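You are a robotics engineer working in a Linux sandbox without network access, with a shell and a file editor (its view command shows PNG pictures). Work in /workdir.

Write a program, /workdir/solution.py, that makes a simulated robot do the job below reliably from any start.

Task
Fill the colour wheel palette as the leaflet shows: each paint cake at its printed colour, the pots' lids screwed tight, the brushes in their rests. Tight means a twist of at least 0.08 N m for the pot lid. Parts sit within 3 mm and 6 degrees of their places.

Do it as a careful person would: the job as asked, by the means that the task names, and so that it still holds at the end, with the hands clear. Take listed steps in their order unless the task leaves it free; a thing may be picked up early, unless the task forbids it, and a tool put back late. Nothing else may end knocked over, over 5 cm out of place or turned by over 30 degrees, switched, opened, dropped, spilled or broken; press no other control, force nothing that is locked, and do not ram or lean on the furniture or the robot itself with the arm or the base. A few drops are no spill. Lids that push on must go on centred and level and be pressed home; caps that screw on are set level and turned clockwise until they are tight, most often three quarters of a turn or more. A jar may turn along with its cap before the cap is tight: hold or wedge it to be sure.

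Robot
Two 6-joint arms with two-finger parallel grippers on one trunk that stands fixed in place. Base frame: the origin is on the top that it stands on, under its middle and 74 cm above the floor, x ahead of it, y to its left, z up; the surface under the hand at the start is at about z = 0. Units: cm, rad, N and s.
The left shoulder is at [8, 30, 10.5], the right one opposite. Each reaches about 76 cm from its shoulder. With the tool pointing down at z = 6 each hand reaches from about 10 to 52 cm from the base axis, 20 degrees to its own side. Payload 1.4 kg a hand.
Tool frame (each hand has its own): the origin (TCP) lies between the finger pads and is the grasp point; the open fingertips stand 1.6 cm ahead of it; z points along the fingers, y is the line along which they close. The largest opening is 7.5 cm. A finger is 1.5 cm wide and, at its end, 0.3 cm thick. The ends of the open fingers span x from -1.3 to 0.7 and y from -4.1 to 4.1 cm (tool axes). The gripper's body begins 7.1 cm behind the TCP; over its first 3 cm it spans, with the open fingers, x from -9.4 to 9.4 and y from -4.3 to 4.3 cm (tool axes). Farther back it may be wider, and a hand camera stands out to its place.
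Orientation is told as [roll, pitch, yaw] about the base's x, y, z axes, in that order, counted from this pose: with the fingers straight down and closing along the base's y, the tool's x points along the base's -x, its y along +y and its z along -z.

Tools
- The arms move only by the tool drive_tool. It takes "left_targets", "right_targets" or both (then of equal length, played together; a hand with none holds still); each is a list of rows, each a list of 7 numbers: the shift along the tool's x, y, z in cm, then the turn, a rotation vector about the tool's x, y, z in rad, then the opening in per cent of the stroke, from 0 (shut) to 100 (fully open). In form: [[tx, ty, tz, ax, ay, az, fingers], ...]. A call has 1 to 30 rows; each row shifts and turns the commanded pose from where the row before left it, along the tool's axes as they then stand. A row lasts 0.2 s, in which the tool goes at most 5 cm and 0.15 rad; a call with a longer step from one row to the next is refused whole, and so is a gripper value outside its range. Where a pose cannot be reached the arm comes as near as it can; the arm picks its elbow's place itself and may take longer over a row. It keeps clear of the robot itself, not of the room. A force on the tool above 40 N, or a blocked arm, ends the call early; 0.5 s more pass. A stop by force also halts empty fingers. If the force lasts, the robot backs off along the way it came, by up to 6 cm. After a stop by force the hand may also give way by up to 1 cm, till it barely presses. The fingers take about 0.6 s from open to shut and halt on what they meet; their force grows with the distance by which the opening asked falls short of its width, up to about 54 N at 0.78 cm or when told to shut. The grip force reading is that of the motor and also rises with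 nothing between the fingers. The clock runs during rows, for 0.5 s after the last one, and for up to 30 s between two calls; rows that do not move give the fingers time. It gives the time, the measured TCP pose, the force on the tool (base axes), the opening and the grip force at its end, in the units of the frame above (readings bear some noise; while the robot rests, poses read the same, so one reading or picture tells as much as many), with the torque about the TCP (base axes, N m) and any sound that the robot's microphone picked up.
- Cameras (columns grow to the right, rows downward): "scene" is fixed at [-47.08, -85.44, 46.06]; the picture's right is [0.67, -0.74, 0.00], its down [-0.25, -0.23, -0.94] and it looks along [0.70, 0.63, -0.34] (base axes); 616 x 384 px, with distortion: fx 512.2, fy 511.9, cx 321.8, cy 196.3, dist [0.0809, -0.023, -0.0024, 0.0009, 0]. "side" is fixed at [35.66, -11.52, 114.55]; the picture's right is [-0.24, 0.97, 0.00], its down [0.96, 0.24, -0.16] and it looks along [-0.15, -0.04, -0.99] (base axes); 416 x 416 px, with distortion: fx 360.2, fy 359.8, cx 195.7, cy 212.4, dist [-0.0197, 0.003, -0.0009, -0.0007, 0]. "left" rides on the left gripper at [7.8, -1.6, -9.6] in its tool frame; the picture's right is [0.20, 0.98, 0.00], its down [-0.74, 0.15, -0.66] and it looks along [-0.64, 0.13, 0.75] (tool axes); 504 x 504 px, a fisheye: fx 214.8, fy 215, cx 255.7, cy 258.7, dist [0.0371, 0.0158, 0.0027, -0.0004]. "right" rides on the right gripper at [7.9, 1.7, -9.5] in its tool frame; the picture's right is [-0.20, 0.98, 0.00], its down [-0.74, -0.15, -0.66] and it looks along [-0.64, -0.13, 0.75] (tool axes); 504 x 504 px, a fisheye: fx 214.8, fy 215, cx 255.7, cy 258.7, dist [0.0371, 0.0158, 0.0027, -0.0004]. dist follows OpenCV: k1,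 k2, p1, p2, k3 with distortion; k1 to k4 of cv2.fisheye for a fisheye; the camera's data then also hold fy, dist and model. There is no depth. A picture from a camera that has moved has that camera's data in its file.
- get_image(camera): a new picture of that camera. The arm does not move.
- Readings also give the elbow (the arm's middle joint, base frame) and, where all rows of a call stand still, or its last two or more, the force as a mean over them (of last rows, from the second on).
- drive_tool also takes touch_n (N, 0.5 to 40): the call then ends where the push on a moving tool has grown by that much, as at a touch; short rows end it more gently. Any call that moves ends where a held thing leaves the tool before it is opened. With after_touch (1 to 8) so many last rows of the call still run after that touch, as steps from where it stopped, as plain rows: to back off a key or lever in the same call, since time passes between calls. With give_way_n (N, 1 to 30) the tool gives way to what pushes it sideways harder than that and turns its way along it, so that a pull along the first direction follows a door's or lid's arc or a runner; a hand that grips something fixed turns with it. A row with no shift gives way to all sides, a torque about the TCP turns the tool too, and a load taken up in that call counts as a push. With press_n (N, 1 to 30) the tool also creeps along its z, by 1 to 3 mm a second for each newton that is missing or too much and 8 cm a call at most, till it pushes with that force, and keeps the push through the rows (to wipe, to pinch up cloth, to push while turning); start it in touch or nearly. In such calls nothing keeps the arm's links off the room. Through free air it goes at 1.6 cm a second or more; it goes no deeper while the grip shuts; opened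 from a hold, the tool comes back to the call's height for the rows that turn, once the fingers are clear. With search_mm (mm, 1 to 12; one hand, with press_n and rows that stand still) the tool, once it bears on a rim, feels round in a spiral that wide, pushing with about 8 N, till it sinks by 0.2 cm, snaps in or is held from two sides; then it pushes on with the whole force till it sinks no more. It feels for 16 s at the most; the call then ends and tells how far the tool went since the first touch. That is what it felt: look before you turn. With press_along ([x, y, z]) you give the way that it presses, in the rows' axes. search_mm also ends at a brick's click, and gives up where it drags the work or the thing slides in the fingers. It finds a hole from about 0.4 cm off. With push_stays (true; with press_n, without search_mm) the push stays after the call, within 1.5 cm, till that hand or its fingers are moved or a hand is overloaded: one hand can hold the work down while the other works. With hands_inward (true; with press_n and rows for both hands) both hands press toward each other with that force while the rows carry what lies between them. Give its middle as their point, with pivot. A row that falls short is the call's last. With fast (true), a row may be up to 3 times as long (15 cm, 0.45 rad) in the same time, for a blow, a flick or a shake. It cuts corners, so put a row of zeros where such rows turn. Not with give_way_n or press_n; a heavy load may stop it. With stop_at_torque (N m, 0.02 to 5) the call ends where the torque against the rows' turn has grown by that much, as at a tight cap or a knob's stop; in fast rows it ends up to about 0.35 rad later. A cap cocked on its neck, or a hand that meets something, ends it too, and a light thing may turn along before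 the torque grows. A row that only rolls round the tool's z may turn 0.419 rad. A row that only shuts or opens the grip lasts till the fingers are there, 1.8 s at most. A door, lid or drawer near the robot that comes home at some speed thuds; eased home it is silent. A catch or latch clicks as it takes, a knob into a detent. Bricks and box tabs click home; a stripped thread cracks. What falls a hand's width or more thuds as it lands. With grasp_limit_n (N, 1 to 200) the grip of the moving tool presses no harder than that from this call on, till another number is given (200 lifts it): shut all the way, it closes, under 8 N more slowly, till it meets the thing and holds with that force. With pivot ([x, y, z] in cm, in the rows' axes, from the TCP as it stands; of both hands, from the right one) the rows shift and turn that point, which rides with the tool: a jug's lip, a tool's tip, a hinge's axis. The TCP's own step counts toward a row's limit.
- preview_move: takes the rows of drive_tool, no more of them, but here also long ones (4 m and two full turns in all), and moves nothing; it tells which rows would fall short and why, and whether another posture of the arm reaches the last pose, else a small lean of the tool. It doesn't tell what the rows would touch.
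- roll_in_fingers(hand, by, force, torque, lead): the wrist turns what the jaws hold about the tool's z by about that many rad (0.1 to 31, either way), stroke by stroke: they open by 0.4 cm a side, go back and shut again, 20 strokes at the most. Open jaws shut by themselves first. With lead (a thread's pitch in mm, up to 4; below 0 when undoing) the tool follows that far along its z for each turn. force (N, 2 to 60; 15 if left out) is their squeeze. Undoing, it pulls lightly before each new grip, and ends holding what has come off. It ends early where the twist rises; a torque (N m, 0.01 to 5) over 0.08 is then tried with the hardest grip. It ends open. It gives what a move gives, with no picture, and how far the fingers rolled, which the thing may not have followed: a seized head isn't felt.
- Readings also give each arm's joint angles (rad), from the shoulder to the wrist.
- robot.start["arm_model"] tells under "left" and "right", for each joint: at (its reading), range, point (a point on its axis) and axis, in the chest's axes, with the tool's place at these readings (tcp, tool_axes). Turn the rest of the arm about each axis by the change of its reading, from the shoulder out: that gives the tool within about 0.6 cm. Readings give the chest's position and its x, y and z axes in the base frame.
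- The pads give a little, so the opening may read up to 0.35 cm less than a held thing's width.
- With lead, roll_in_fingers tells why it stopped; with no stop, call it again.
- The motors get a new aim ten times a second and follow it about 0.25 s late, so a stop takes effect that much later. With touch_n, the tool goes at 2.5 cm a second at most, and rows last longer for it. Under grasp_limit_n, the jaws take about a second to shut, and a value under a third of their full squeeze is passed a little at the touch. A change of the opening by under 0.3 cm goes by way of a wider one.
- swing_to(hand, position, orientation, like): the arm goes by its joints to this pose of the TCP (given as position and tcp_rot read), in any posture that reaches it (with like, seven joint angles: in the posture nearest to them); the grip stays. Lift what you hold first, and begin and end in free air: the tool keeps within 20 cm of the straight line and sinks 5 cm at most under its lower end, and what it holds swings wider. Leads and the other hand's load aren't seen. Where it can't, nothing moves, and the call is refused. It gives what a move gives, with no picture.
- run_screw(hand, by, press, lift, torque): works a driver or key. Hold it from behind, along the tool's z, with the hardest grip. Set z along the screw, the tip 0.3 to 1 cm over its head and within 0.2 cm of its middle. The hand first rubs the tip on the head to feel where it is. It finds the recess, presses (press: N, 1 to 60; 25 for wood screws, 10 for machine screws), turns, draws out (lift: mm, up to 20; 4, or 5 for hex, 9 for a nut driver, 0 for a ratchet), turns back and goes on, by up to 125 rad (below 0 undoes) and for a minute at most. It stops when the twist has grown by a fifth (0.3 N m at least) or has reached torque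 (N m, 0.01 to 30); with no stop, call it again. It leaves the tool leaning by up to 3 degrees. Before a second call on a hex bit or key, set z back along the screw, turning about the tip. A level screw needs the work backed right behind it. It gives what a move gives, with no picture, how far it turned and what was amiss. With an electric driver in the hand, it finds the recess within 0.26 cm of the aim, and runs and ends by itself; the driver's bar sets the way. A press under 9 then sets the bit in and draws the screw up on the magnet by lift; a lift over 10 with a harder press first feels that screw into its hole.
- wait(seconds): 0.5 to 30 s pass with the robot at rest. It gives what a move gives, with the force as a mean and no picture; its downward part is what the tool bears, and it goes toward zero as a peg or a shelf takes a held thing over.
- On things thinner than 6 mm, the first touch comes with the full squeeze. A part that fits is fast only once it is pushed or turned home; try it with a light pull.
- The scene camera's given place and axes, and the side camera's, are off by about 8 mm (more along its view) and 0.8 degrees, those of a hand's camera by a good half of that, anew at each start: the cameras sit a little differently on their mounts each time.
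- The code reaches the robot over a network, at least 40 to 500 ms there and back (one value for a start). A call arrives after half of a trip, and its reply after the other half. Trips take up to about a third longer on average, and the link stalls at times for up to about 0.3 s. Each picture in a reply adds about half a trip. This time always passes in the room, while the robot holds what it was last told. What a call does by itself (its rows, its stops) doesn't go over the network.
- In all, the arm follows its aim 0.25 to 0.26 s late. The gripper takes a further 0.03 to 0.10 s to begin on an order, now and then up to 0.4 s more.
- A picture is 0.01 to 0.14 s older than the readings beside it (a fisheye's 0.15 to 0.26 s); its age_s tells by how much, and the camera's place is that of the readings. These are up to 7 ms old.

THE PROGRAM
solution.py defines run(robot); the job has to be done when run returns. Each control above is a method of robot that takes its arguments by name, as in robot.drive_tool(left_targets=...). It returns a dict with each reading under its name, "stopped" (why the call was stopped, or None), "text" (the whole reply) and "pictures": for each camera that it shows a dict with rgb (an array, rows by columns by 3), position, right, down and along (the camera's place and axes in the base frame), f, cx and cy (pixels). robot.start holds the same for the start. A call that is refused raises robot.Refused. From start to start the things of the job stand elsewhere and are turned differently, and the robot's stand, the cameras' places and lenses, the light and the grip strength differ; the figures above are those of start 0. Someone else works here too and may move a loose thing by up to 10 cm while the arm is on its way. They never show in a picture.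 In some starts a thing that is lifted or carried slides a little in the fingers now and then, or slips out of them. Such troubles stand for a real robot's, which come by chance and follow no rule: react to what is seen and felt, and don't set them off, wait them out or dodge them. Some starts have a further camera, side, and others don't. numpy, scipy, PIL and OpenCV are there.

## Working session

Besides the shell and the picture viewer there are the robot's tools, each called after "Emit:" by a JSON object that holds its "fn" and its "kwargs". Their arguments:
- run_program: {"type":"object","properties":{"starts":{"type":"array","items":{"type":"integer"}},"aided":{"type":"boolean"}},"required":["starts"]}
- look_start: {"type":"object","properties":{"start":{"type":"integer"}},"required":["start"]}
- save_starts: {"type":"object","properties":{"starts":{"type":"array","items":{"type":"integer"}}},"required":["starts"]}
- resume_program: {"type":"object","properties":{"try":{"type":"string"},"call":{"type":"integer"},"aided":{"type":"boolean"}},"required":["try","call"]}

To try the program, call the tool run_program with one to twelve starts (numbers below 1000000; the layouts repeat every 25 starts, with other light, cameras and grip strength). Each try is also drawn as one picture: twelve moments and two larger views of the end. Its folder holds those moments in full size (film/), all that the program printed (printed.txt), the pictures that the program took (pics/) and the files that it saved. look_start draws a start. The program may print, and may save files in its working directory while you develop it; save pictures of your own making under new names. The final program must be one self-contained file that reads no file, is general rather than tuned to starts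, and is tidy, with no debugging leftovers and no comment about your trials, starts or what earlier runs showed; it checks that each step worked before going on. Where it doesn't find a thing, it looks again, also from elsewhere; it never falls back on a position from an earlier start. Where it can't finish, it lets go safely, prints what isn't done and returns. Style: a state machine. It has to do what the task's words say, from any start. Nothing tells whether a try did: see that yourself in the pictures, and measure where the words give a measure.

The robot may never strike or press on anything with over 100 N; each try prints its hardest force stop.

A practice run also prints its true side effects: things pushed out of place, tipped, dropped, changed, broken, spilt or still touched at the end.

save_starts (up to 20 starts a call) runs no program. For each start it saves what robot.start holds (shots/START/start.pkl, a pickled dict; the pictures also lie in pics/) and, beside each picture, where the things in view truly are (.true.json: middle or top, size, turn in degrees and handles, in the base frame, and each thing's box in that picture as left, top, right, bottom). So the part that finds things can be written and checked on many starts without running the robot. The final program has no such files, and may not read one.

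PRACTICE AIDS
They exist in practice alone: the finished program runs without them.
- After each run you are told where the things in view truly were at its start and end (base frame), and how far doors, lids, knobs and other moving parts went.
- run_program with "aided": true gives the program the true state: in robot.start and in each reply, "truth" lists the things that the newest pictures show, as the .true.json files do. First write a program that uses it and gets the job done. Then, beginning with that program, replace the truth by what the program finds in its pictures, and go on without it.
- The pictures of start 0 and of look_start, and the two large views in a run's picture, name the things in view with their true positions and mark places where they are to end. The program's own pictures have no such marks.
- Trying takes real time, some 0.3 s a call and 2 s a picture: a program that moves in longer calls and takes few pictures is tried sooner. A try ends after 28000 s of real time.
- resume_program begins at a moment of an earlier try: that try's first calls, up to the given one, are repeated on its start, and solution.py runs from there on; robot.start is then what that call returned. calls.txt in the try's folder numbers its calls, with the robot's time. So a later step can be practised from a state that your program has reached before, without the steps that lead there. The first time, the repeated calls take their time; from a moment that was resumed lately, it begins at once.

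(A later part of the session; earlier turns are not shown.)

```bash
cd /workdir; ls; wc -l src/*; cat /tmp/bash_jobs.1000/01e67396382b/stdout | tail -40; cat /tmp/bash_jobs.1000/01e67396382b/rc; ps aux | grep python | head
```

```text
build.sh
dev
pics
runs
shots
solution.py
src
start0
v
   101 src/a_head.py
   162 src/b_shapes.py
   170 src/c_models.py
   209 src/d_vision.py
   142 src/e_kinematics.py
   161 src/f_paths.py
   215 src/g_arm.py
   103 src/h_finding.py
   203 src/i_parts.py
   134 src/i_z_fallen.py
    89 src/j_scene.py
   165 src/k_plans.py
   610 src/m_job.py
  2464 total
agent     9445  0.0  0.0   4320  2684 ?        S    07:09   0:00 grep pythoncat: /tmp/bash_jobs.1000/01e67396382b/rc: No such file or directory
```

```bash
cd /workdir; cat src/i_z_fallen.py; cat dev/t48.py; cat dev/t49.py
```

```text
# ------------------------------------------------------------------ finding a part that fell

PAN_COLOUR = (0.4, -0.13, 0.2)


def against_table(colours, table):
    red, green, blue = np.moveaxis(np.log((colours + 8) / table), -1, 0)
    return np.stack([(red + green + blue) / 3, red - green, blue - green], -1)


def likeness(colours, own):
    """How well colours pass for a part's own, in light or shade."""
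    own = np.asarray(own)
    depth = np.clip(colours[..., 1:] @ own[1:] / (own[1:] @ own[1:]), 0.7, 1.3)
    hue = norm(colours[..., 1:] - depth[..., None] * own[1:]) / (0.09 + 0.14 * norm(own[1:]))
    shade = np.maximum(abs(colours[..., 0] - own[0] + 0.2) - 0.5, 0) / 0.25
    return np.exp(-0.5 * (hue ** 2 + shade ** 2))


def skin_of(kind):
    """Points all over a part, with their normals and whether they belong to a cake's pan."""
    _, a, b, corner, low, high = kind.shape.solids[0]
    ring, normals = outline(a, b, corner, 0.7)
    rows = [(point * size + z * UP, way * UP, kind is CAKE and way < 0)
            for z, way in ((low, -1), (high, 1)) for size in (0.35, 0.75) for point in ring[::2]]
    rows += [(point + share * high * UP, normal, False) for point, normal in zip(ring, normals) for share in (0.48, 0.8)]
    return [np.array(column) for column in zip(*rows)]


def attitudes(kind, leaning):
    """The ways in which a part can lie on the table, or also lean on something, with how unlikely each is."""
    if kind.round:
        tilts = (0, 90, 180) + (20, 42, 66, 115, 140, 160) * leaning
        return [(about(2, yaw) @ about(1, math.radians(tilt)), tilt % 90 > 0) for tilt in tilts
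                for yaw in np.radians(np.arange(0, 360, 15 if tilt == 90 else 30) if tilt % 180 else [0])]
    rests = [(np.eye(3), 180), (about(0, math.pi / 2), 180), (about(1, math.pi / 2), 180)]
    if kind is POT:
        rests = [(np.eye(3), 90), (about(1, math.pi), 90), (about(1, math.pi / 2), 360)]
    leans = [np.eye(3)] + [about(axis, angle) for axis in (0, 1) for angle in (-0.4, 0.4)] * leaning
    return [(about(2, yaw) @ lean @ rest, k > 0) for rest, period in rests for k, lean in enumerate(leans)
            for yaw in np.radians(np.arange(0, period, 30 if k else 15))]


class Hunt:
    """The search of one picture for a part that may lie in any way, on the table or on the palette."""

    def __init__(self, view, kind, colour, ground, blockers):
        self.view, self.kind, self.colour, self.ground, self.blockers = view, kind, colour, ground, blockers
        self.above, self.skin = Overhead(view, 1.2, 0.2), skin_of(kind)
        self.body = np.concatenate([carry(frame, outline(a, b, corner, 0.5)[0] + z * UP)
                                    for frame, a, b, corner, *ends in kind.shape.solids for z in ends])
        points = self.above.points[::8, ::8][self.above.shown[::8, ::8]] * (1, 1, 0)
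        points = points[~ground.hide(view.eye, points, 0.5) & ~blockers.hide(view.eye, points, 0.5)]
        self.table = np.median(view.colours(view.pixels(points)), 0) + 8 if len(points) > 10 else None

    def patches(self):
        """Points behind which the picture shows a patch of the part's colour, with how clearly it does."""
        if self.table is None:
            return []
        colours = against_table(self.above.rgb, self.table)
        field = likeness(colours, self.colour)
        if self.kind is CAKE:
            on_table = self.ground.gap(self.above.points, 1.0) > 0.5
            field = np.maximum(field, 0.6 * likeness(colours, PAN_COLOUR) * on_table)
        field, size = (field * self.above.shown).astype(np.float32), self.kind.width / Overhead.STEP
        score = cv2.GaussianBlur(field, (0, 0), 0.22 * size) - cv2.GaussianBlur(field, (0, 0), 0.75 * size)
        peaks = self.above.peaks(score, 0.08, 2.0, 60)
        points = np.array([self.above.points[at] for at in peaks]).reshape(-1, 3)
        free = ~self.blockers.hide(self.view.eye, points, -0.3) & (self.blockers.gap(points) > 0.3)
        return [(score[at], point) for at, point, fine in zip(peaks, points, free) if fine]

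    def alike(self, places, points, weights, colour):
        """For like poses: how much some points of the part look like a colour."""
        sample = carry(places[len(places) // 2], points)
        weights = weights * self.view.shows(sample) * ~self.blockers.hide(self.view.eye, sample)
        colours = against_table(self.view.colours(self.view.pixels(carry(places, points))), self.table)
        return likeness(colours, colour) @ weights, weights.sum()

    def coat(self, places):
        """For like poses: how well the part's colour fills its outline and ends there."""
        points, normals, pan = self.skin
        eye = carry(inv(places[len(places) // 2]), self.view.eye)
        facing = np.maximum((unit(eye - points) * normals).sum(1) - 0.15, 0)
        own, painted = self.alike(places, points, facing * ~pan, self.colour)
        pale, bare = self.alike(places, points[pan], facing[pan], PAN_COLOUR) if pan.any() else (0.0, 0.0)
        sight = unit(eye - self.kind.middle)
        across = np.linalg.svd(sight[None])[2][1:]
        outward = about(2, np.arange(20) * math.pi / 10)[:, :2, 0] @ across
        rim = self.body[(outward @ self.body.T).argmax(1)] + 0.45 * outward
        spill, around = self.alike(places, rim, np.ones(len(rim)), self.colour)
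        return (own - 0.3 * (bare - pale)) / (painted + 1.5) - 1.2 * spill / (around + 2)

    def lay(self, point, rotations):
        """For each attitude: the part's likeliest pose near the line of sight through a point, and its score."""
        view, kind = self.view, self.kind
        sight = (view.eye - point) / (view.eye - point)[2]
        line = point + (np.arange(6.0, 0.0, -0.1) - point[2])[:, None] * sight
        floor = np.max((line[:, 2] - 1.15) * (self.ground.gap(line - 0.9 * UP) < 0), initial=0.0)
        reach = (0.55 * kind.width, 0.09 * kind.width)
        grid, places, scores = spread_round(np.eye(4), x=reach, y=reach)[:, :3, 3], [], []
        for rotation in rotations:
            middle = rotation @ kind.middle
            height = floor + middle[2] - (self.body @ rotation[2]).min()
            tries = pose(point + (height - point[2]) * sight - middle + grid, rotation)
            step, shown, _ = edge_steps(view, kind.shape, tries, self.blockers)
            score = (step * shown).sum(1) / (shown.sum(1) + 10) + 0.6 * self.coat(tries)
            places.append(tries[score.argmax()])
            scores.append(score.max())
        return np.array(places), np.array(scores)

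    def refine(self, place, leans):
        fit = fit_fallen(self.view, self.kind, place[None], self.blockers, 1, 0.15 if leans else 0.03)
        return fit.place, fit.evidence / (14 * self.kind.width) + 0.6 * self.coat(fit.place[None])[0]


class Suspect:
    """A patch that may be a fallen part, with what the pictures so far say of the way it lies."""

    def __init__(self, hunt, point):
        gap = min(hunt.ground.gap(point[None])[0], hunt.blockers.gap(point[None])[0])
        self.rotations, self.leans = map(np.array, zip(*attitudes(hunt.kind, bool(gap < hunt.kind.width / 2 + 1.2))))
        self.sights = []
        self.add(hunt, point)

    def add(self, hunt, point):
        self.sights.append((hunt, *hunt.lay(point, self.rotations)))
        rough = np.mean([scores for _, _, scores in self.sights], 0) - 0.04 * self.leans
        found = []
        for k in np.argsort(-rough)[:8]:
            places, scores = zip(*[seen.refine(laid[k], self.leans[k]) for seen, laid, _ in self.sights])
            found.append((np.mean(scores) - 0.06 * self.leans[k], places[-1]))
        self.score, self.place = max(found, key=lambda item: item[0])
from lib import *
from multiprocessing import Pool
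D=pickle.load(open('drops.pkl','rb'))
def one(k):
    d=D[k];kind=next(p.kind for p in kit() if p.name==d['name']);out=[];t=time.time()
    if kind is BRUSH: return []
    base=FIXTURES+LEAFLET.solids_at(behind_palette(d['palette'])@flat(0,3.5));G=PALETTE.solids_at(d['palette']);Hs=[]
    c=d['truth'][0] if d['truth'] else None
    for j,v in enumerate(dropviews(d)):
        f=follow_palette(v,d['palette'])
        if f and norm(f.place[:3,3]-d['palette'][:3,3])<4: v=v.moved(d['palette']@inv(f.place))
        known=[s for s in detect(v,Solids(base+G)) if (norm(s.middle-c)>2.8 if c is not None else s.kind is not kind or norm(s.middle-d['at'])>7)]
        H=Hunt(v,kind,kind.colours[d['name']],Solids(G),Solids(base+[i for s in known for i in s.solids()]));H.j=j;Hs.append(H)
    for n,H in enumerate(Hs[:2]):
        B=sorted(H.patches(),key=lambda b:-b[0]*np.exp(-norm(b[1]-d['at'])/20))[:3]
        for S in sorted([Suspect(H,p) for s,p in B],key=lambda S:-S.score)[:2]:
            seq=[(H.j,S.score,S.place,H.view.camera,H.view.tool)]
            for H2 in Hs[n+1:]:
                m=carry(S.place,kind.middle)
                if H2.table is not None and H2.view.shows(m,.8):
                    S.add(H2,m);seq.append((H2.j,S.score,S.place,H2.view.camera,H2.view.tool))
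            out.append((k,seq))
        if out and max(s[-1][1] for _,s in out)>.8: break
    return [o+(time.time()-t,) for o in out]
if __name__=='__main__':
    ks=[int(a) for a in sys.argv[1:]] or [k for k,d in enumerate(D) if not d['truth'] or d['truth'][1]>5 or d['truth'][0][2]>1.3 and d['name']!='pot' or k%6==0]
    pickle.dump(sum(Pool(2).map(one,ks,1),[]),open('hunt.pkl','wb'))
from lib import *
D=pickle.load(open('drops.pkl','rb'));H=pickle.load(open('hunt.pkl','rb'));rows={}
for k,seq,t in H:
    d=D[k];kind=next(p.kind for p in kit() if p.name==d['name']);P=seq[-1][2];tl=math.degrees(tilt_of(P));sc='>'.join('%.1f'%s[1] for s in seq)
    if d['truth'] is None: 
        if seq[-1][1]>.5: rows.setdefault(k,[]).append('%s t%d'%(sc,tl))
        continue
    c,tilt=d['truth'];off=norm(np.cross(carry(P,kind.middle)-c,unit(c-seq[-1][3][:3,3])))
    if off<2: rows.setdefault(k,[]).append(sc+('' if abs(tl-tilt)<17 else '!%d'%tl))
    else: rows.setdefault(k,[]).append('X'+sc if seq[-1][1]>.55 else '')
print('; '.join('%d %s%s: %s'%(k,D[k]['name'][:3],'' if not D[k]['truth'] else '%d%s'%(D[k]['truth'][1],'P'*bool(D[k]['truth'][0][2]>1.9 and D[k]['name']!='pot')),' '.join(filter(None,r))) for k,r in rows.items()));print(np.mean([h[2] for h in H]))
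```

```bash
cd /workdir; sed -n 1,330p src/m_job.py
```

```text
# ------------------------------------------------------------------ the job

GRIP_FORCE, LID_FORCE = 38.0, 28.0
TIGHT_TWIST, THREAD_TURN, THREAD_DEPTH = 0.25, 3 * math.pi, 0.45
FEELERS = (0.0, 0.15, -0.15, 0.3, -0.3)
DRAG_DEPTH, AWKWARD, MOST_DRAGS = 1.2, 14.0, 5
MOST_SETBACKS, MOST_TROUBLES, MOST_STEPS, MOST_LOOKS = 14, 90, 1200, 24


class Job:
    """A state machine: each state does one step, checks it and gives the next state."""

    def __init__(self, robot):
        self.robot = robot
        self.arms = {side: Arm(robot, side) for side in SIDES}
        self.outlooks = {side: outlooks(side) for side in SIDES}
        self.scene = Scene()
        self.arm = self.arms["right"]
        self.views, self.sightings, self.moves, self.witnesses = [], [], [], []
        self.part = self.spot = self.move = self.posture = self.taken = None
        self.palette = self.points = self.unseen = self.stage = None
        self.looks = self.troubles = self.steps = self.misses = self.mishaps = self.inspections = 0
        self.palette_lost = False

    def run(self):
        state = self.find_palette
        while state is not None and self.troubles < MOST_TROUBLES + 10:
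            self.steps += 1
            try:
                state = state()
            except (Setback, self.robot.Refused) as trouble:
                print("%s: %s" % (self.part.name if self.part else "looking round", trouble))
                self.troubles += 1 if self.part else 6
                self.mishaps += 1
                if self.part:
                    self.part.setbacks += 1
                state = self.recover
        if self.arm.kind is not None:
            self.let_go()
        undone = [part.name for part in self.scene.parts if not part.seated]
        print("not done: " + ", ".join(undone) if undone else "the palette is filled")

    def worn_out(self):
        return self.troubles >= MOST_TROUBLES or self.steps >= MOST_STEPS

    # -- helpers

    def other(self, arm):
        return next(other for other in self.arms.values() if other is not arm)

    def obstacles(self, arm, without=None, more=()):
        """What the arm has to keep clear of; an arm that is not at work is taken as parked."""
        other = self.other(arm)
        joints = other.joints if arm is self.arm else self.parking(other)
        return Solids(self.scene.furniture() + KEEP_OUTS + self.scene.things(without)
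                      + other.body().solids(joints) + list(more))

    def parking(self, arm):
        outward = -SIDES[arm.side]
        postures = np.array([solve_joints(pose(about(2, swing) @ (17.0, 0, 14.0), about(2, swing) @ TOOL_DOWN))
                             for swing in outward * np.array([1.0, 0.7, 0.4, 0.1, -0.2, -0.5])])
        gaps = arm.body().clearance(postures, Solids(self.scene.furniture()[len(FIXTURES):]))
        return postures[np.argmax(np.minimum(gaps, 1.5))]

    def use(self, arm):
        """Put an arm to work, with the other one parked."""
        if arm is not self.arm:
            self.go(self.parking(self.arm))
            self.arm = arm

    def go(self, joints):
        self.posture = joints
        self.arm.travel(joints, self.obstacles(self.arm))

    def look_from(self, arm, joints):
        self.use(arm)
        if arm.kind is None:
            arm.open_to(FULL_OPENING)
        self.go(joints)
        return arm.look()

    def clear_outlooks(self, arm):
        joints = self.outlooks[arm.side]
        gaps = Body(arm.linkage, FULL_OPENING).clearance(joints, self.obstacles(arm, more=[LOW_THINGS]))
        return joints[(gaps > 1.8) & (arm.linkage.dislike(joints) < 0.5)]

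    def look_at(self, points, before=()):
        """Take a sharp picture of some points, from another side than the pictures before; the palette may show too."""
        choices = []
        for arm in self.arms.values() if self.arm.kind is None else [self.arm]:
            joints = self.clear_outlooks(arm)
            marks = carry(self.scene.palette, PALETTE.lines[::30, 0])
            sharp, marked = [np.interp(sharpness(arm.linkage, joints, some), (0.06, limit), (1.0, 0.0)).mean(1)
                             for some, limit in ((points, 0.18), (marks, 0.3))]
            rays = unit((arm.linkage.tool(joints) @ arm.linkage.mount)[:, :3, 3] - points.mean(0))
            apart = np.min([np.ones(len(rays))] + [norm(rays - unit(eye - points.mean(0))) for eye in before], 0)
            gains = sharp * apart * (0.3 + np.minimum(marked, 0.4)) / (6 + abs(joints - arm.joints).max(1))
            choices.append((gains.max() * (1.0 if arm is self.arm else 0.5), arm, joints[gains.argmax()]))
        return self.look_from(*max(choices, key=lambda choice: choice[0])[1:])

    def arm_solids(self):
        other = self.other(self.arm)
        return other.body().solids(other.joints) + self.arm.body().solids(self.arm.joints)[:len(Body.UPPER)]

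    def observe(self, view):
        """Note the loose parts in a picture, and which bits of the table it shows well."""
        self.scene.observe(view, self.arm_solids())
        hiding = Solids(self.scene.furniture() + self.arm_solids())
        around = self.points[:, None] + outline(3.0, 3.0, 3.0, 2.5)[0] + 2 * UP
        shown = view.shows(around, 0.4).all(1) & ~hiding.hide(view.eye, self.points)
        self.unseen[shown] *= np.interp(grain(view.eye, self.points[shown]), (0.1, 0.15, 0.2), (0.06, 0.15, 1.0))

    def see_palette(self, view, load=()):
        """The palette's pose as this very picture shows it, or None."""
        def blockers(place):
            return Solids(self.scene.seated(palette=place) + FIXTURES + list(load))

        fit = follow_palette(view, self.scene.palette, blockers(self.scene.palette))
        if fit is None:
            return None
        if norm(between(self.scene.palette, fit.place)[:3]) > 0.5:
            fit = fit_shape(view, PALETTE, fit.place, PALETTE_SLACK, blockers(fit.place), 3.0)
        self.scene.palette = level(fit.place, 0.0)
        return fit.place

    def witness(self, view, load=()):
        """Keep a picture of the palette, seen in the palette's own frame."""
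        place = self.see_palette(view, load)
        if place is not None:
            self.witnesses.append(view.moved(inv(place)))

    # -- states: getting to know the table

    def find_palette(self):
        self.stage = self.find_palette
        for radius, pitch in ((24.0, 0.2), (19.0, 0.05), (25.0, 0.45)):
            for swing in (0.5, 0.15, 0.85, -0.3):
                tool = pose(about(2, swing) @ (radius, 0, 15.0), about(2, swing) @ about(1, -pitch) @ TOOL_DOWN)
                self.views.append(self.look_from(self.arm, solve_joints(tool)))
                fit = search_palette(self.views[-1])
                if fit is not None:
                    self.scene.palette = level(fit.place, 0.0)
                    return self.calibrate
        raise Setback("the palette is nowhere to be seen")

    def calibrate(self):
        """Learn one arm's errors from pictures of the palette in several postures."""
        self.stage = self.calibrate
        arm = self.arms["left" if self.arms["right"].calibrated else "right"]
        joints = self.clear_outlooks(arm)
        points = carry(self.scene.palette, PALETTE.lines[::12, 0])
        seen = (sharpness(arm.linkage, joints, points) < 0.2).mean(1)
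        joints = joints[np.argsort(-seen)[:min(150, max(30, (seen > 0.6).sum()))]]
        linkages, tried, good = {side: arm.linkage for side, arm in self.arms.items()}, [], []
        while len(good) < 5:
            if len(tried) > 14:
                raise Setback("the %s camera does not make out the palette" % arm.side)
            apart = norm((joints[:, None] - np.array(tried or [arm.joints])) * (1, 1, 1, 1, 1, 0.4)).min(1)
            tried.append(joints[np.argmax(apart * bool(tried) - 0.25 * abs(joints - arm.joints).max(1))])
            self.views.append(self.look_from(arm, tried[-1]))
            fit = follow_palette(self.views[-1], self.scene.palette)
            if fit is not None:
                good.append(self.views[-1])
                self.sightings.append(Sighting(self.views[-1], fit.place))
                _, self.scene.palette = calibrate(linkages, self.sightings, self.scene.palette, self.moves)
        for view in good:
            view.aim(arm.linkage)
        arm.linkage.lens = find_lens(good, arm.linkage.lens)
        arm.calibrated = True
        _, self.scene.palette = explain(linkages, self.sightings, self.scene.palette, self.moves)
        for view in self.views:
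            view.aim(linkages[view.side])
        return self.find_leaflet if arm.side == "right" else self.take_stock

    def find_leaflet(self):
        """Find the leaflet, which the arms must not touch."""
        self.stage = self.find_leaflet
        for farthest in (4.0, 14.0, 14.0, 14.0):
            self.scene.leaflet = search_leaflet(self.views, self.scene.palette, farthest)
            if self.scene.leaflet is not None:
                break
            joints = self.clear_outlooks(self.arm)
            points = carry(behind_palette(self.scene.palette) @ flat(0, 5.0), LEAFLET.lines[::6, 0]) * (1, 1, 0.3)
            seen = (sharpness(self.arm.linkage, joints, points) < 0.35).mean(1)
            fresh = np.min([norm(joints - view.joints) for view in self.views], 0) > 0.5
            self.views.append(self.look_from(self.arm, joints[np.argmax(seen * fresh)]))
        return self.calibrate

    def take_stock(self):
        self.stage = self.choose_part
        self.points = self.scene.table_points()
        self.unseen = np.exp(-(norm(self.points - self.scene.palette[:3, 3]) / 45.0) ** 2)
        self.unseen[carry(inv(self.scene.wall()), self.points)[:, 1] < -80] *= 0.02
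        for view in self.views:
            self.observe(view)
        return self.choose_part

    def search(self):
        """Take one more look at the table, where least has been seen of it."""
        self.looks += 1
        choices = []
        for arm in self.arms.values():
            joints = self.clear_outlooks(arm)
            seen = np.interp(sharpness(arm.linkage, joints, self.points), (0.1, 0.15, 0.18), (1.0, 0.7, 0.0))
            gains = seen @ self.unseen / (3 + abs(joints - arm.joints).max(1)) * (1.0 if arm is self.arm else 0.4)
            choices.append((gains.max(), arm, joints[gains.argmax()], seen[gains.argmax()]))
        _, arm, joints, seen = max(choices, key=lambda choice: choice[0])
        self.unseen *= 1 - 0.6 * seen
        self.observe(self.look_from(arm, joints))
        return self.choose_part

    def miss_near(self, point):
        """Something is not where it was: the table round there has to be looked over again."""
        self.unseen = np.maximum(self.unseen, 3 * np.exp(-(norm(self.points - point) / 13.0) ** 2))
        self.looks = min(self.looks, 12)

    # -- states: one part after another

    def choose_part(self):
        self.part = None
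        if self.worn_out():
            return self.finish
        due = [part for part in self.scene.parts if not part.seated and part.setbacks < MOST_SETBACKS]
        found = self.scene.whereabouts()
        if any(part not in found for part in due) and self.looks < MOST_LOOKS:
            return self.search
        due = [part for part in due if part in found and (part.under is None or part.under.seated)]
        if not due:
            return self.inspect if self.inspections < 3 and self.scene.seated() else self.finish
        self.part = due[0]
        twins = [found[part] for part in found if part.name == self.part.name]
        plans = []
        for spot in [spot for spot in twins if spot.fallen] or twins:
            hands = [Hand(arm, spot.kind, self.obstacles(arm, spot)) for arm in self.arms.values()]
            move = plan_move(self.scene, hands, self.part, spot, self.arm)
            if move.cost > AWKWARD - 1.5 * spot.fumbles and spot.kind is not BRUSH and self.part.drags < MOST_DRAGS:
                drag = plan_drag(self.scene, hands, spot)
                move = drag if drag and drag.cost < move.cost + 1.5 * spot.fumbles else move
            plans.append((move, spot))
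        self.move, self.spot = min(plans, key=lambda plan: plan[0].cost + 20 * isinstance(plan[0], Drag))
        if self.move.cost == np.inf:
            self.part.setbacks += 4
            raise Setback("no hand can take it to its place")
        return self.reach

    def reach(self):
        """Hover over the part and see exactly where it lies."""
        arm, move, spot = self.move.arm, self.move, self.spot
        self.use(arm)
        arm.open_to(move.opening)
        self.go(arm.linkage.joints(shifted(move.source @ move.grip, hover_for_pick(spot.kind) * UP)))
        view = arm.look()
        self.observe(view)
        turned = spot.place @ spot.kind.turns
        place = turned[norm((turned - move.source)[:, :3, :3]).sum(1).argmin()]
        if spot.fallen:
            fit = fit_fallen(view, spot.kind, spread_round(place, x=(1.2, 0.2), y=(1.2, 0.2), z=(0.6, 0.3)),
                             Solids(self.scene.things(spot)))
        else:
            fit = refit(view, spot.kind, place, Solids(self.scene.things(spot)[len(BRUSH_STAND.solids) * (spot.kind is BRUSH):]))
        if spot not in self.scene.spots or fit.share < 0.5:
            self.scene.spots = [other for other in self.scene.spots if other is not spot]
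            self.miss_near(spot.middle)
            raise Setback("it is no longer where it was seen")
        found = self.scene.whereabouts()
        if all(found[part] is not spot for part in found if part.name == self.part.name):
            return self.choose_part
        spot.place = fit.place if spot.fallen else level(fit.place, spot.place[2, 3])
        if norm(between(move.source, fit.place) * (1, 1, 0, 2, 2, 5)) > 1.5:
            return self.choose_part
        move.source = fit.place
        return self.drag if isinstance(move, Drag) else self.grasp

    def drag(self):
        """Press on the part and draw it along the table; the next look tells how far it has followed."""
        arm, move = self.arm, self.move
        self.part.drags += 1
        over = pose(carry(move.source, move.grip[:3, 3]) + UP, move.tool[:3, :3])
        above = arm.linkage.joints(over)
        if arm.linkage.room(above) < 0:
            raise Setback("it is out of reach")
        arm.creep([above])
        arm.settle(over @ Arm.TIPS, Arm.TIPS, 0.25)
        down = arm.line(arm.joints, -(1.0 + DRAG_DEPTH) * UP)
        arm.creep(down, 0.6, False)
        arm.creep(down[-1:] + arm.line(down[-1], move.shift), 0.7, False)
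        arm.rise(3.0)
        self.spot.place, self.spot.fumbles = shifted(self.spot.place, move.shift), 0
        return self.choose_part

    def grasp(self):
        arm, move, kind = self.arm, self.move, self.spot.kind
        tool = move.source @ move.grip
        above = arm.linkage.joints(shifted(tool, (hover_for_pick(kind) - 0.6) * UP))
        path = [above] + arm.line(above, (0.6 - hover_for_pick(kind)) * UP)
        self.spot.fumbles += 1
        if arm.linkage.room(above) < 0 or not arm.can_follow(path):
            raise Setback("it is out of reach")
        arm.creep(path)
        arm.settle(tool @ Arm.TIPS, Arm.TIPS, 0.15)
        arm.shut(GRIP_FORCE)
        arm.kind, arm.width, arm.hold = kind, move.width, inv(move.grip)
        arm.hold[[0, 2], 3] = (inv(arm.tool) @ move.source)[[0, 2], 3]
        if not arm.holds():
            arm.kind = None
            arm.spread(move.opening)
            raise Setback("the fingers did not get hold of it")
        self.taken, self.misses, self.mishaps, self.spot.fumbles = arm.hold, 0, 0, 0
        self.scene.spots.remove(self.spot)
        self.scene.cleared.append(self.spot.middle)
        arm.rise(hover_for_pick(kind) - 0.6)
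        return self.carry

    def carry(self):
        arm, move = self.arm, self.move
        if arm.holds():
            tool = self.scene.palette @ self.part.seat @ move.turn @ inv(arm.hold) if move.final else move.goal @ move.grip
            self.go(arm.linkage.joints(shifted(tool, hover_for_put(arm.kind) * UP)))
        if not arm.holds():
            raise Setback("it slipped out of the fingers")
        return self.align if move.final else self.set_down

    def rethink(self):
        """Choose anew how to put the part, as it now sits in the fingers; or put it aside for a better grip."""
        arm, move, part = self.arm, self.move, self.part
        hand = Hand(arm, arm.kind, self.obstacles(arm)).holding(move)
        costs = hand.seat_costs(self.scene.palette, part)[0]
        move.final = costs.min() < np.inf and self.mishaps < 3 and self.misses < len(FEELERS) and not self.worn_out()
```

```bash
cd /workdir; sed -n 331,610p src/m_job.py
```

```text
        if move.final:
            move.grip, move.turn = inv(arm.hold), arm.kind.turns[costs.argmin()]
            return self.carry
        places = free_places(self.scene, self.spot, [arm.tool[:3, 3], arm.linkage.base[:3, 3]], 16)
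        if arm.kind is BRUSH and not self.spot.fallen and self.mishaps < 5:
            places = [self.spot.place]
        for hand in (hand, Hand(arm, arm.kind, hand.solids)) * (self.mishaps < 7):
            costs = np.array([hand.put_costs(place) + 0.1 * k for k, place in enumerate(places)])
            if np.isfinite(costs).any():
                k, grip, way = np.unravel_index(costs.argmin(), costs.shape)
                move.goal, move.grip = places[k] @ arm.kind.turns[way], hand.grips[grip]
                return self.carry
        place = arm.tool @ arm.hold
        move.goal = shifted(place, -self.scene.fall(carry(place, arm.kind.hull)) * UP)
        return self.set_down

    def see_load(self, view):
        """See how the part sits in the fingers; tells whether it is made out there."""
        fit, swung = fit_held(view, self.arm.kind, self.taken, self.move.way)
        if fit.share > 0.45:
            self.arm.hold = inv(view.tool) @ fit.place
            if swung or norm(between(self.taken, self.arm.hold)[:3]) > 0.6:
                self.taken = self.arm.hold
        return fit.share > 0.45

    def align(self):
        """Bring the part just over its place, by pictures that show both.

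        After a miss it feels for the place along the line of sight, which a picture tells worst.
        """
        arm, kind = self.arm, self.arm.kind
        for attempt in range(8):
            view = arm.look()
            if not self.see_load(view):
                self.mishaps += 1
                raise Setback("it is not to be made out between the fingers")
            place = view.tool @ arm.hold
            self.palette = self.see_palette(view, kind.shape.solids_at(place))
            if self.palette is None:
                self.palette_lost = True
                raise Setback("the palette is not to be made out")
            if (abs(between(inv(self.move.grip), arm.hold)) > (0.9, 0.9, 0.55, 0.2, 0.2, 0.2)).any():
                return self.rethink
            aside = unit((view.eye - place[:3, 3]) * (1, 1, 0)) * FEELERS[self.misses]
            over = shifted(self.palette @ self.part.seat @ self.move.turn, (kind.rim + 0.3) * UP + aside)
            joints = arm.linkage.joints(over @ inv(arm.hold))
            if arm.linkage.room(joints) < 0.02:
                raise Setback("its place is out of reach")
            over = shifted(over, -self.sinking(joints, 0.33)[1] * (1, 1, 0))
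            off = between(over, place)
            if norm(off[:2]) > 2.0:
                return self.rethink
            miss = norm(off[:2]) + 0.6 * abs(off[5]) * kind.twist
            ease = 0.01 * attempt + 0.06 * max(attempt - 5, 0)
            if miss < 0.085 + ease and abs(off[2]) < 0.24 + ease / 2 and norm(off[3:5]) < 0.05 + 0.4 * ease:
                return self.insert
            if abs(off[2]) > 0.4 or norm(off[3:]) > 0.06:
                arm.creep([joints])
            arm.settle(over, arm.hold, 0.06, kind.twist)
        raise Setback("it does not come to rest over its place")

    def sinking(self, joints, depth):
        """Joints for lowering the held part by the shoulder alone, and the shift that the part makes."""
        linkage, shoulder = self.arm.linkage, np.eye(6)[1]
        rate = ((linkage.tool(joints + 0.01 * shoulder) - linkage.tool(joints)) @ self.arm.hold)[:3, 3] / 0.01
        return joints - shoulder * depth / rate[2], -rate * depth / rate[2]

    def insert(self):
        """Let the part down into its place, and feel whether it went in."""
        arm, kind = self.arm, self.arm.kind
        seat = self.palette @ self.part.seat

        def height():
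            return (inv(seat) @ arm.tool @ arm.hold)[2, 3]

        for depth in (0.6, 0.9):
            arm.creep([self.sinking(arm.joints, height() - kind.rim + depth)[0]], 0.4, False)
            if height() < kind.rim - 0.4:
                break
        else:
            self.misses += 1
            if self.misses == len(FEELERS):
                raise Setback("it does not go into its place")
            arm.rise(1.0)
            return self.align
        if kind is LID:
            return self.screw
        if height() > 0.3:
            arm.creep(arm.line(arm.joints, (seat - arm.tool @ arm.hold)[:3, 3] - 0.05 * UP), 0.4, False)
        return self.release

    def let_go(self):
        arm = self.arm
        kind, arm.kind = arm.kind, None
        arm.spread(arm.opening + PUT_ROOM + 0.15)
        arm.rise(hover_for_pick(kind))

    def release(self):
        self.let_go()
        self.part.seated, self.witnesses = True, []
        return self.check

    def set_down(self):
        """Put the part on a free place of the table."""
        arm, kind, goal = self.arm, self.arm.kind, self.move.goal
        self.see_load(arm.look())
        above = arm.linkage.joints(shifted(goal @ inv(arm.hold), 0.8 * UP))
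        if arm.linkage.room(above) < 0 or self.mishaps > 4:
            above = arm.joints
        lowest = carry(np.array([arm.linkage.tool(above) @ arm.hold, goal]), kind.hull)[..., 2].min(1)
        if self.mishaps < 9:
            arm.creep([above] + arm.line(above, (lowest[1] - lowest[0] - 0.15) * UP), 0.6, False)
        self.spot.place = pose([*(arm.tool @ arm.hold)[:2, 3], goal[2, 3]], goal[:3, :3])
        self.spot.fallen = abs(goal[2, 3] - kind.usual) > 0.3 or kind is not BRUSH and tilt_of(goal) > 0.2
        self.scene.spots.append(self.spot)
        self.let_go()
        return self.choose_part

    def examine(self, part):
        """Fit a part in its place to the pictures of the palette; in doubt, also as it would lie askew."""
        seat = part.seat[:3, 3] + part.kind.height * UP
        views = [view for view in self.witnesses if view.shows(seat) and grain(view.eye, seat) < 0.16]
        blockers = Solids(self.scene.seated(part, np.eye(4)) + PALETTE.solids * (part.kind is not BRUSH))
        if not views:
            return Fit(part.seat), None, 0
        fit = fit_seated(views, part.kind, part.seat, blockers)
        if fit.merit > 0.53 or len(views) < 2:
            return fit, None, len(views)
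        askew = fit_askew(views, part.kind, part.seat, blockers)
        off = between(part.seat, askew.place)
        apart = norm(off[3:5]) > 0.1 or norm(off[:3]) > 0.45
        return fit, askew if apart and askew.merit > max(fit.merit + 0.1, 0.4) else None, len(views)

    def unseat(self, part, askew):
        """Note that a part does not sit in its place; one that has caught on the rim is to be taken up again."""
        part.seated = False
        if askew is None:
            self.miss_near(carry(self.scene.palette, part.seat[:3, 3]))
        else:
            self.scene.spots.append(Spot(part.kind, self.scene.palette @ askew.place,
                                         np.array(part.kind.colours[part.name]), 0.05, True))

    def check(self):
        """See that the part sits in its place; in doubt, look from other sides too."""
        part, eyes = self.part, []
        for _ in range(4):
            seat = self.scene.palette @ part.seat
            view = self.look_at(carry(seat, part.kind.hull[::5]), eyes) if eyes else self.arm.look()
            eyes.append(view.eye)
            self.witness(view, part.kind.shape.solids_at(seat))
            fit, askew, count = self.examine(part)
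            if fit.merit > 0.53 or count >= 2 and (askew is not None or fit.share > 0.55):
                break
        if askew is not None or count >= 2 and fit.share < 0.4:
            self.unseat(part, askew)
            raise Setback("it does not sit in its place")
        for lid in self.scene.parts:
            if lid.under is part:
                lid.seat[:2, 3] = (part.seat + fit.place)[:2, 3] / 2
        for arm in self.arms.values():
            arm.linkage.shunned = []
        return self.choose_part

    def screw(self):
        """Turn the lid clockwise till it takes a firm twist at the end of its thread."""
        self.arm.shut(LID_FORCE)
        turned = self.turn_lid(-1, 2.2 * THREAD_TURN)
        if self.arm.twist < TIGHT_TWIST:
            raise Setback("it does not take the thread")
        if turned < 0.5 * THREAD_TURN:
            self.turn_lid(1, turned + 1.0)
            raise Setback("it jams on the thread")
        return self.release

    def turn_lid(self, way, most, step=0.1):
        """Turn the lid, stroke by stroke, till it is tight or has gone so far; gives how far it went."""
        arm, turned = self.arm, 0.0
        lid = flat(*(self.palette @ self.part.seat)[:3, 3], yaw_of(arm.tool @ arm.hold))

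        def lid_at(steps, above):
            height = max(THREAD_DEPTH * (1 - turned / THREAD_TURN), 0.0) + above
            return lid @ pose(height * UP, about(2, way * step * steps))

        def postures(steps, above=-0.2):
            return arm.linkage.joints(lid_at(steps, above) @ inv(arm.hold))

        def roll_to(goal, pace, above=-0.2):
            for _ in range(4):
                here = way * wrapped(yaw_of(arm.tool @ arm.hold) - yaw_of(lid)) / step
                path = postures(np.linspace(here, goal, math.ceil(abs(goal - here) / 2) + 2)[1:], above)
                try:
                    return arm.drive(arm.rows_through(list(path), pace))
                except Setback:
                    continue

        def take_anew(steps):
            for _ in range(3):
                arm.spread(LID.width + 2.0)
                arm.hold = arm.hold @ flat(0, 0, (inv(arm.hold) @ Arm.TIPS)[2, 3] - LID.tips - 0.05)
                roll_to(steps, 2.5, 0.5)
                roll_to(steps, 1.2, -0.1)
                arm.settle(lid_at(steps, -0.1), arm.hold, 0.35)
                arm.shut(LID_FORCE)
                if arm.holds():
                    return
            raise Setback("it has come off the pot")

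        around = postures(np.arange(-25, 26))
        gaps = Body(arm.linkage, LID.width + 2.0).clearance(np.nan_to_num(around), self.obstacles(arm))
        free = (arm.linkage.room(around) > 0.08) & (gaps > min(0.3, gaps[25] - 0.1))
        first, last = -np.r_[free[24::-1], False].argmin(), np.r_[free[26:], False].argmin()
        if last - first < 4:
            raise Setback("the hand has no room to turn it")
        at = 0
        while turned < most:
            if at == last:
                take_anew(first)
                at = first
            stride = min(6, last - at)
            at, turned = at + stride, turned + stride * step
            before = arm.twist
            roll_to(at, 1.2)
            if way < 0 and (arm.twist >= 1.6 * TIGHT_TWIST or min(before, arm.twist) >= TIGHT_TWIST):
                break
        return turned

    def recover(self):
        """Back off from a trouble, and see what is left in the fingers."""
        arm = self.arm
        if self.posture is not None and np.isfinite(self.posture).all():
            arm.linkage.shunned.append(self.posture)
        self.posture = None
        arm.rise(1.0 if arm.holds() else 2.0)
        if arm.kind is not None and not arm.holds():
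            self.miss_near(arm.tool[:3, 3])
            arm.kind = None
        if self.palette_lost:
            return self.regain_palette
        if arm.holds():
            return self.rethink
        return self.finish if self.worn_out() else self.stage

    def regain_palette(self):
        """Look for the palette from farther off."""
        self.palette_lost, eyes = False, []
        for _ in range(4):
            view = self.look_at(carry(self.scene.palette @ flat(*WHEEL), outline(9.0, 9.0, 9.0, 4.0)[0]), eyes)
            eyes.append(view.eye)
            if self.see_palette(view) is not None:
                break
        return self.stage if self.arm.kind is None else self.rethink

    def inspect(self):
        """Look over the whole palette once more, each part from two sides."""
        self.inspections, self.witnesses = self.inspections + 1, []
        arm, parts = self.arm, [part for part in self.scene.parts if part.seated]
        tops = carry(self.scene.palette, [part.seat[:3, 3] + part.kind.height * UP for part in parts])
        wanted, joints = np.ones(len(parts)), self.clear_outlooks(arm)
        seen = np.interp(sharpness(arm.linkage, joints, tops), (0.08, 0.15), (1.0, 0.0))
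        for _ in range(4):
            best = np.argmax(seen @ wanted - 0.3 * abs(joints - arm.joints).max(1))
            wanted *= 1 - 0.6 * seen[best]
            self.witness(self.look_from(arm, joints[best]))
            seen[norm((joints - joints[best]) * JOINT_WEIGHTS) < 16] = 0.0
        for part in parts:
            if part.kind is not LID and not any(lid.seated and lid.under is part for lid in parts):
                fit, askew, count = self.examine(part)
                if askew is not None or count >= 2 and fit.share < min(0.35, fit.count / 20):
                    print("%s: it is no longer in its place" % part.name)
                    self.unseat(part, askew)
        return self.finish if all(part.seated for part in parts) else self.choose_part

    def finish(self):
        self.part, self.stage = None, self.finish
        self.go(self.parking(self.arm))
        return None


def run(robot):
    Job(robot).run()
```

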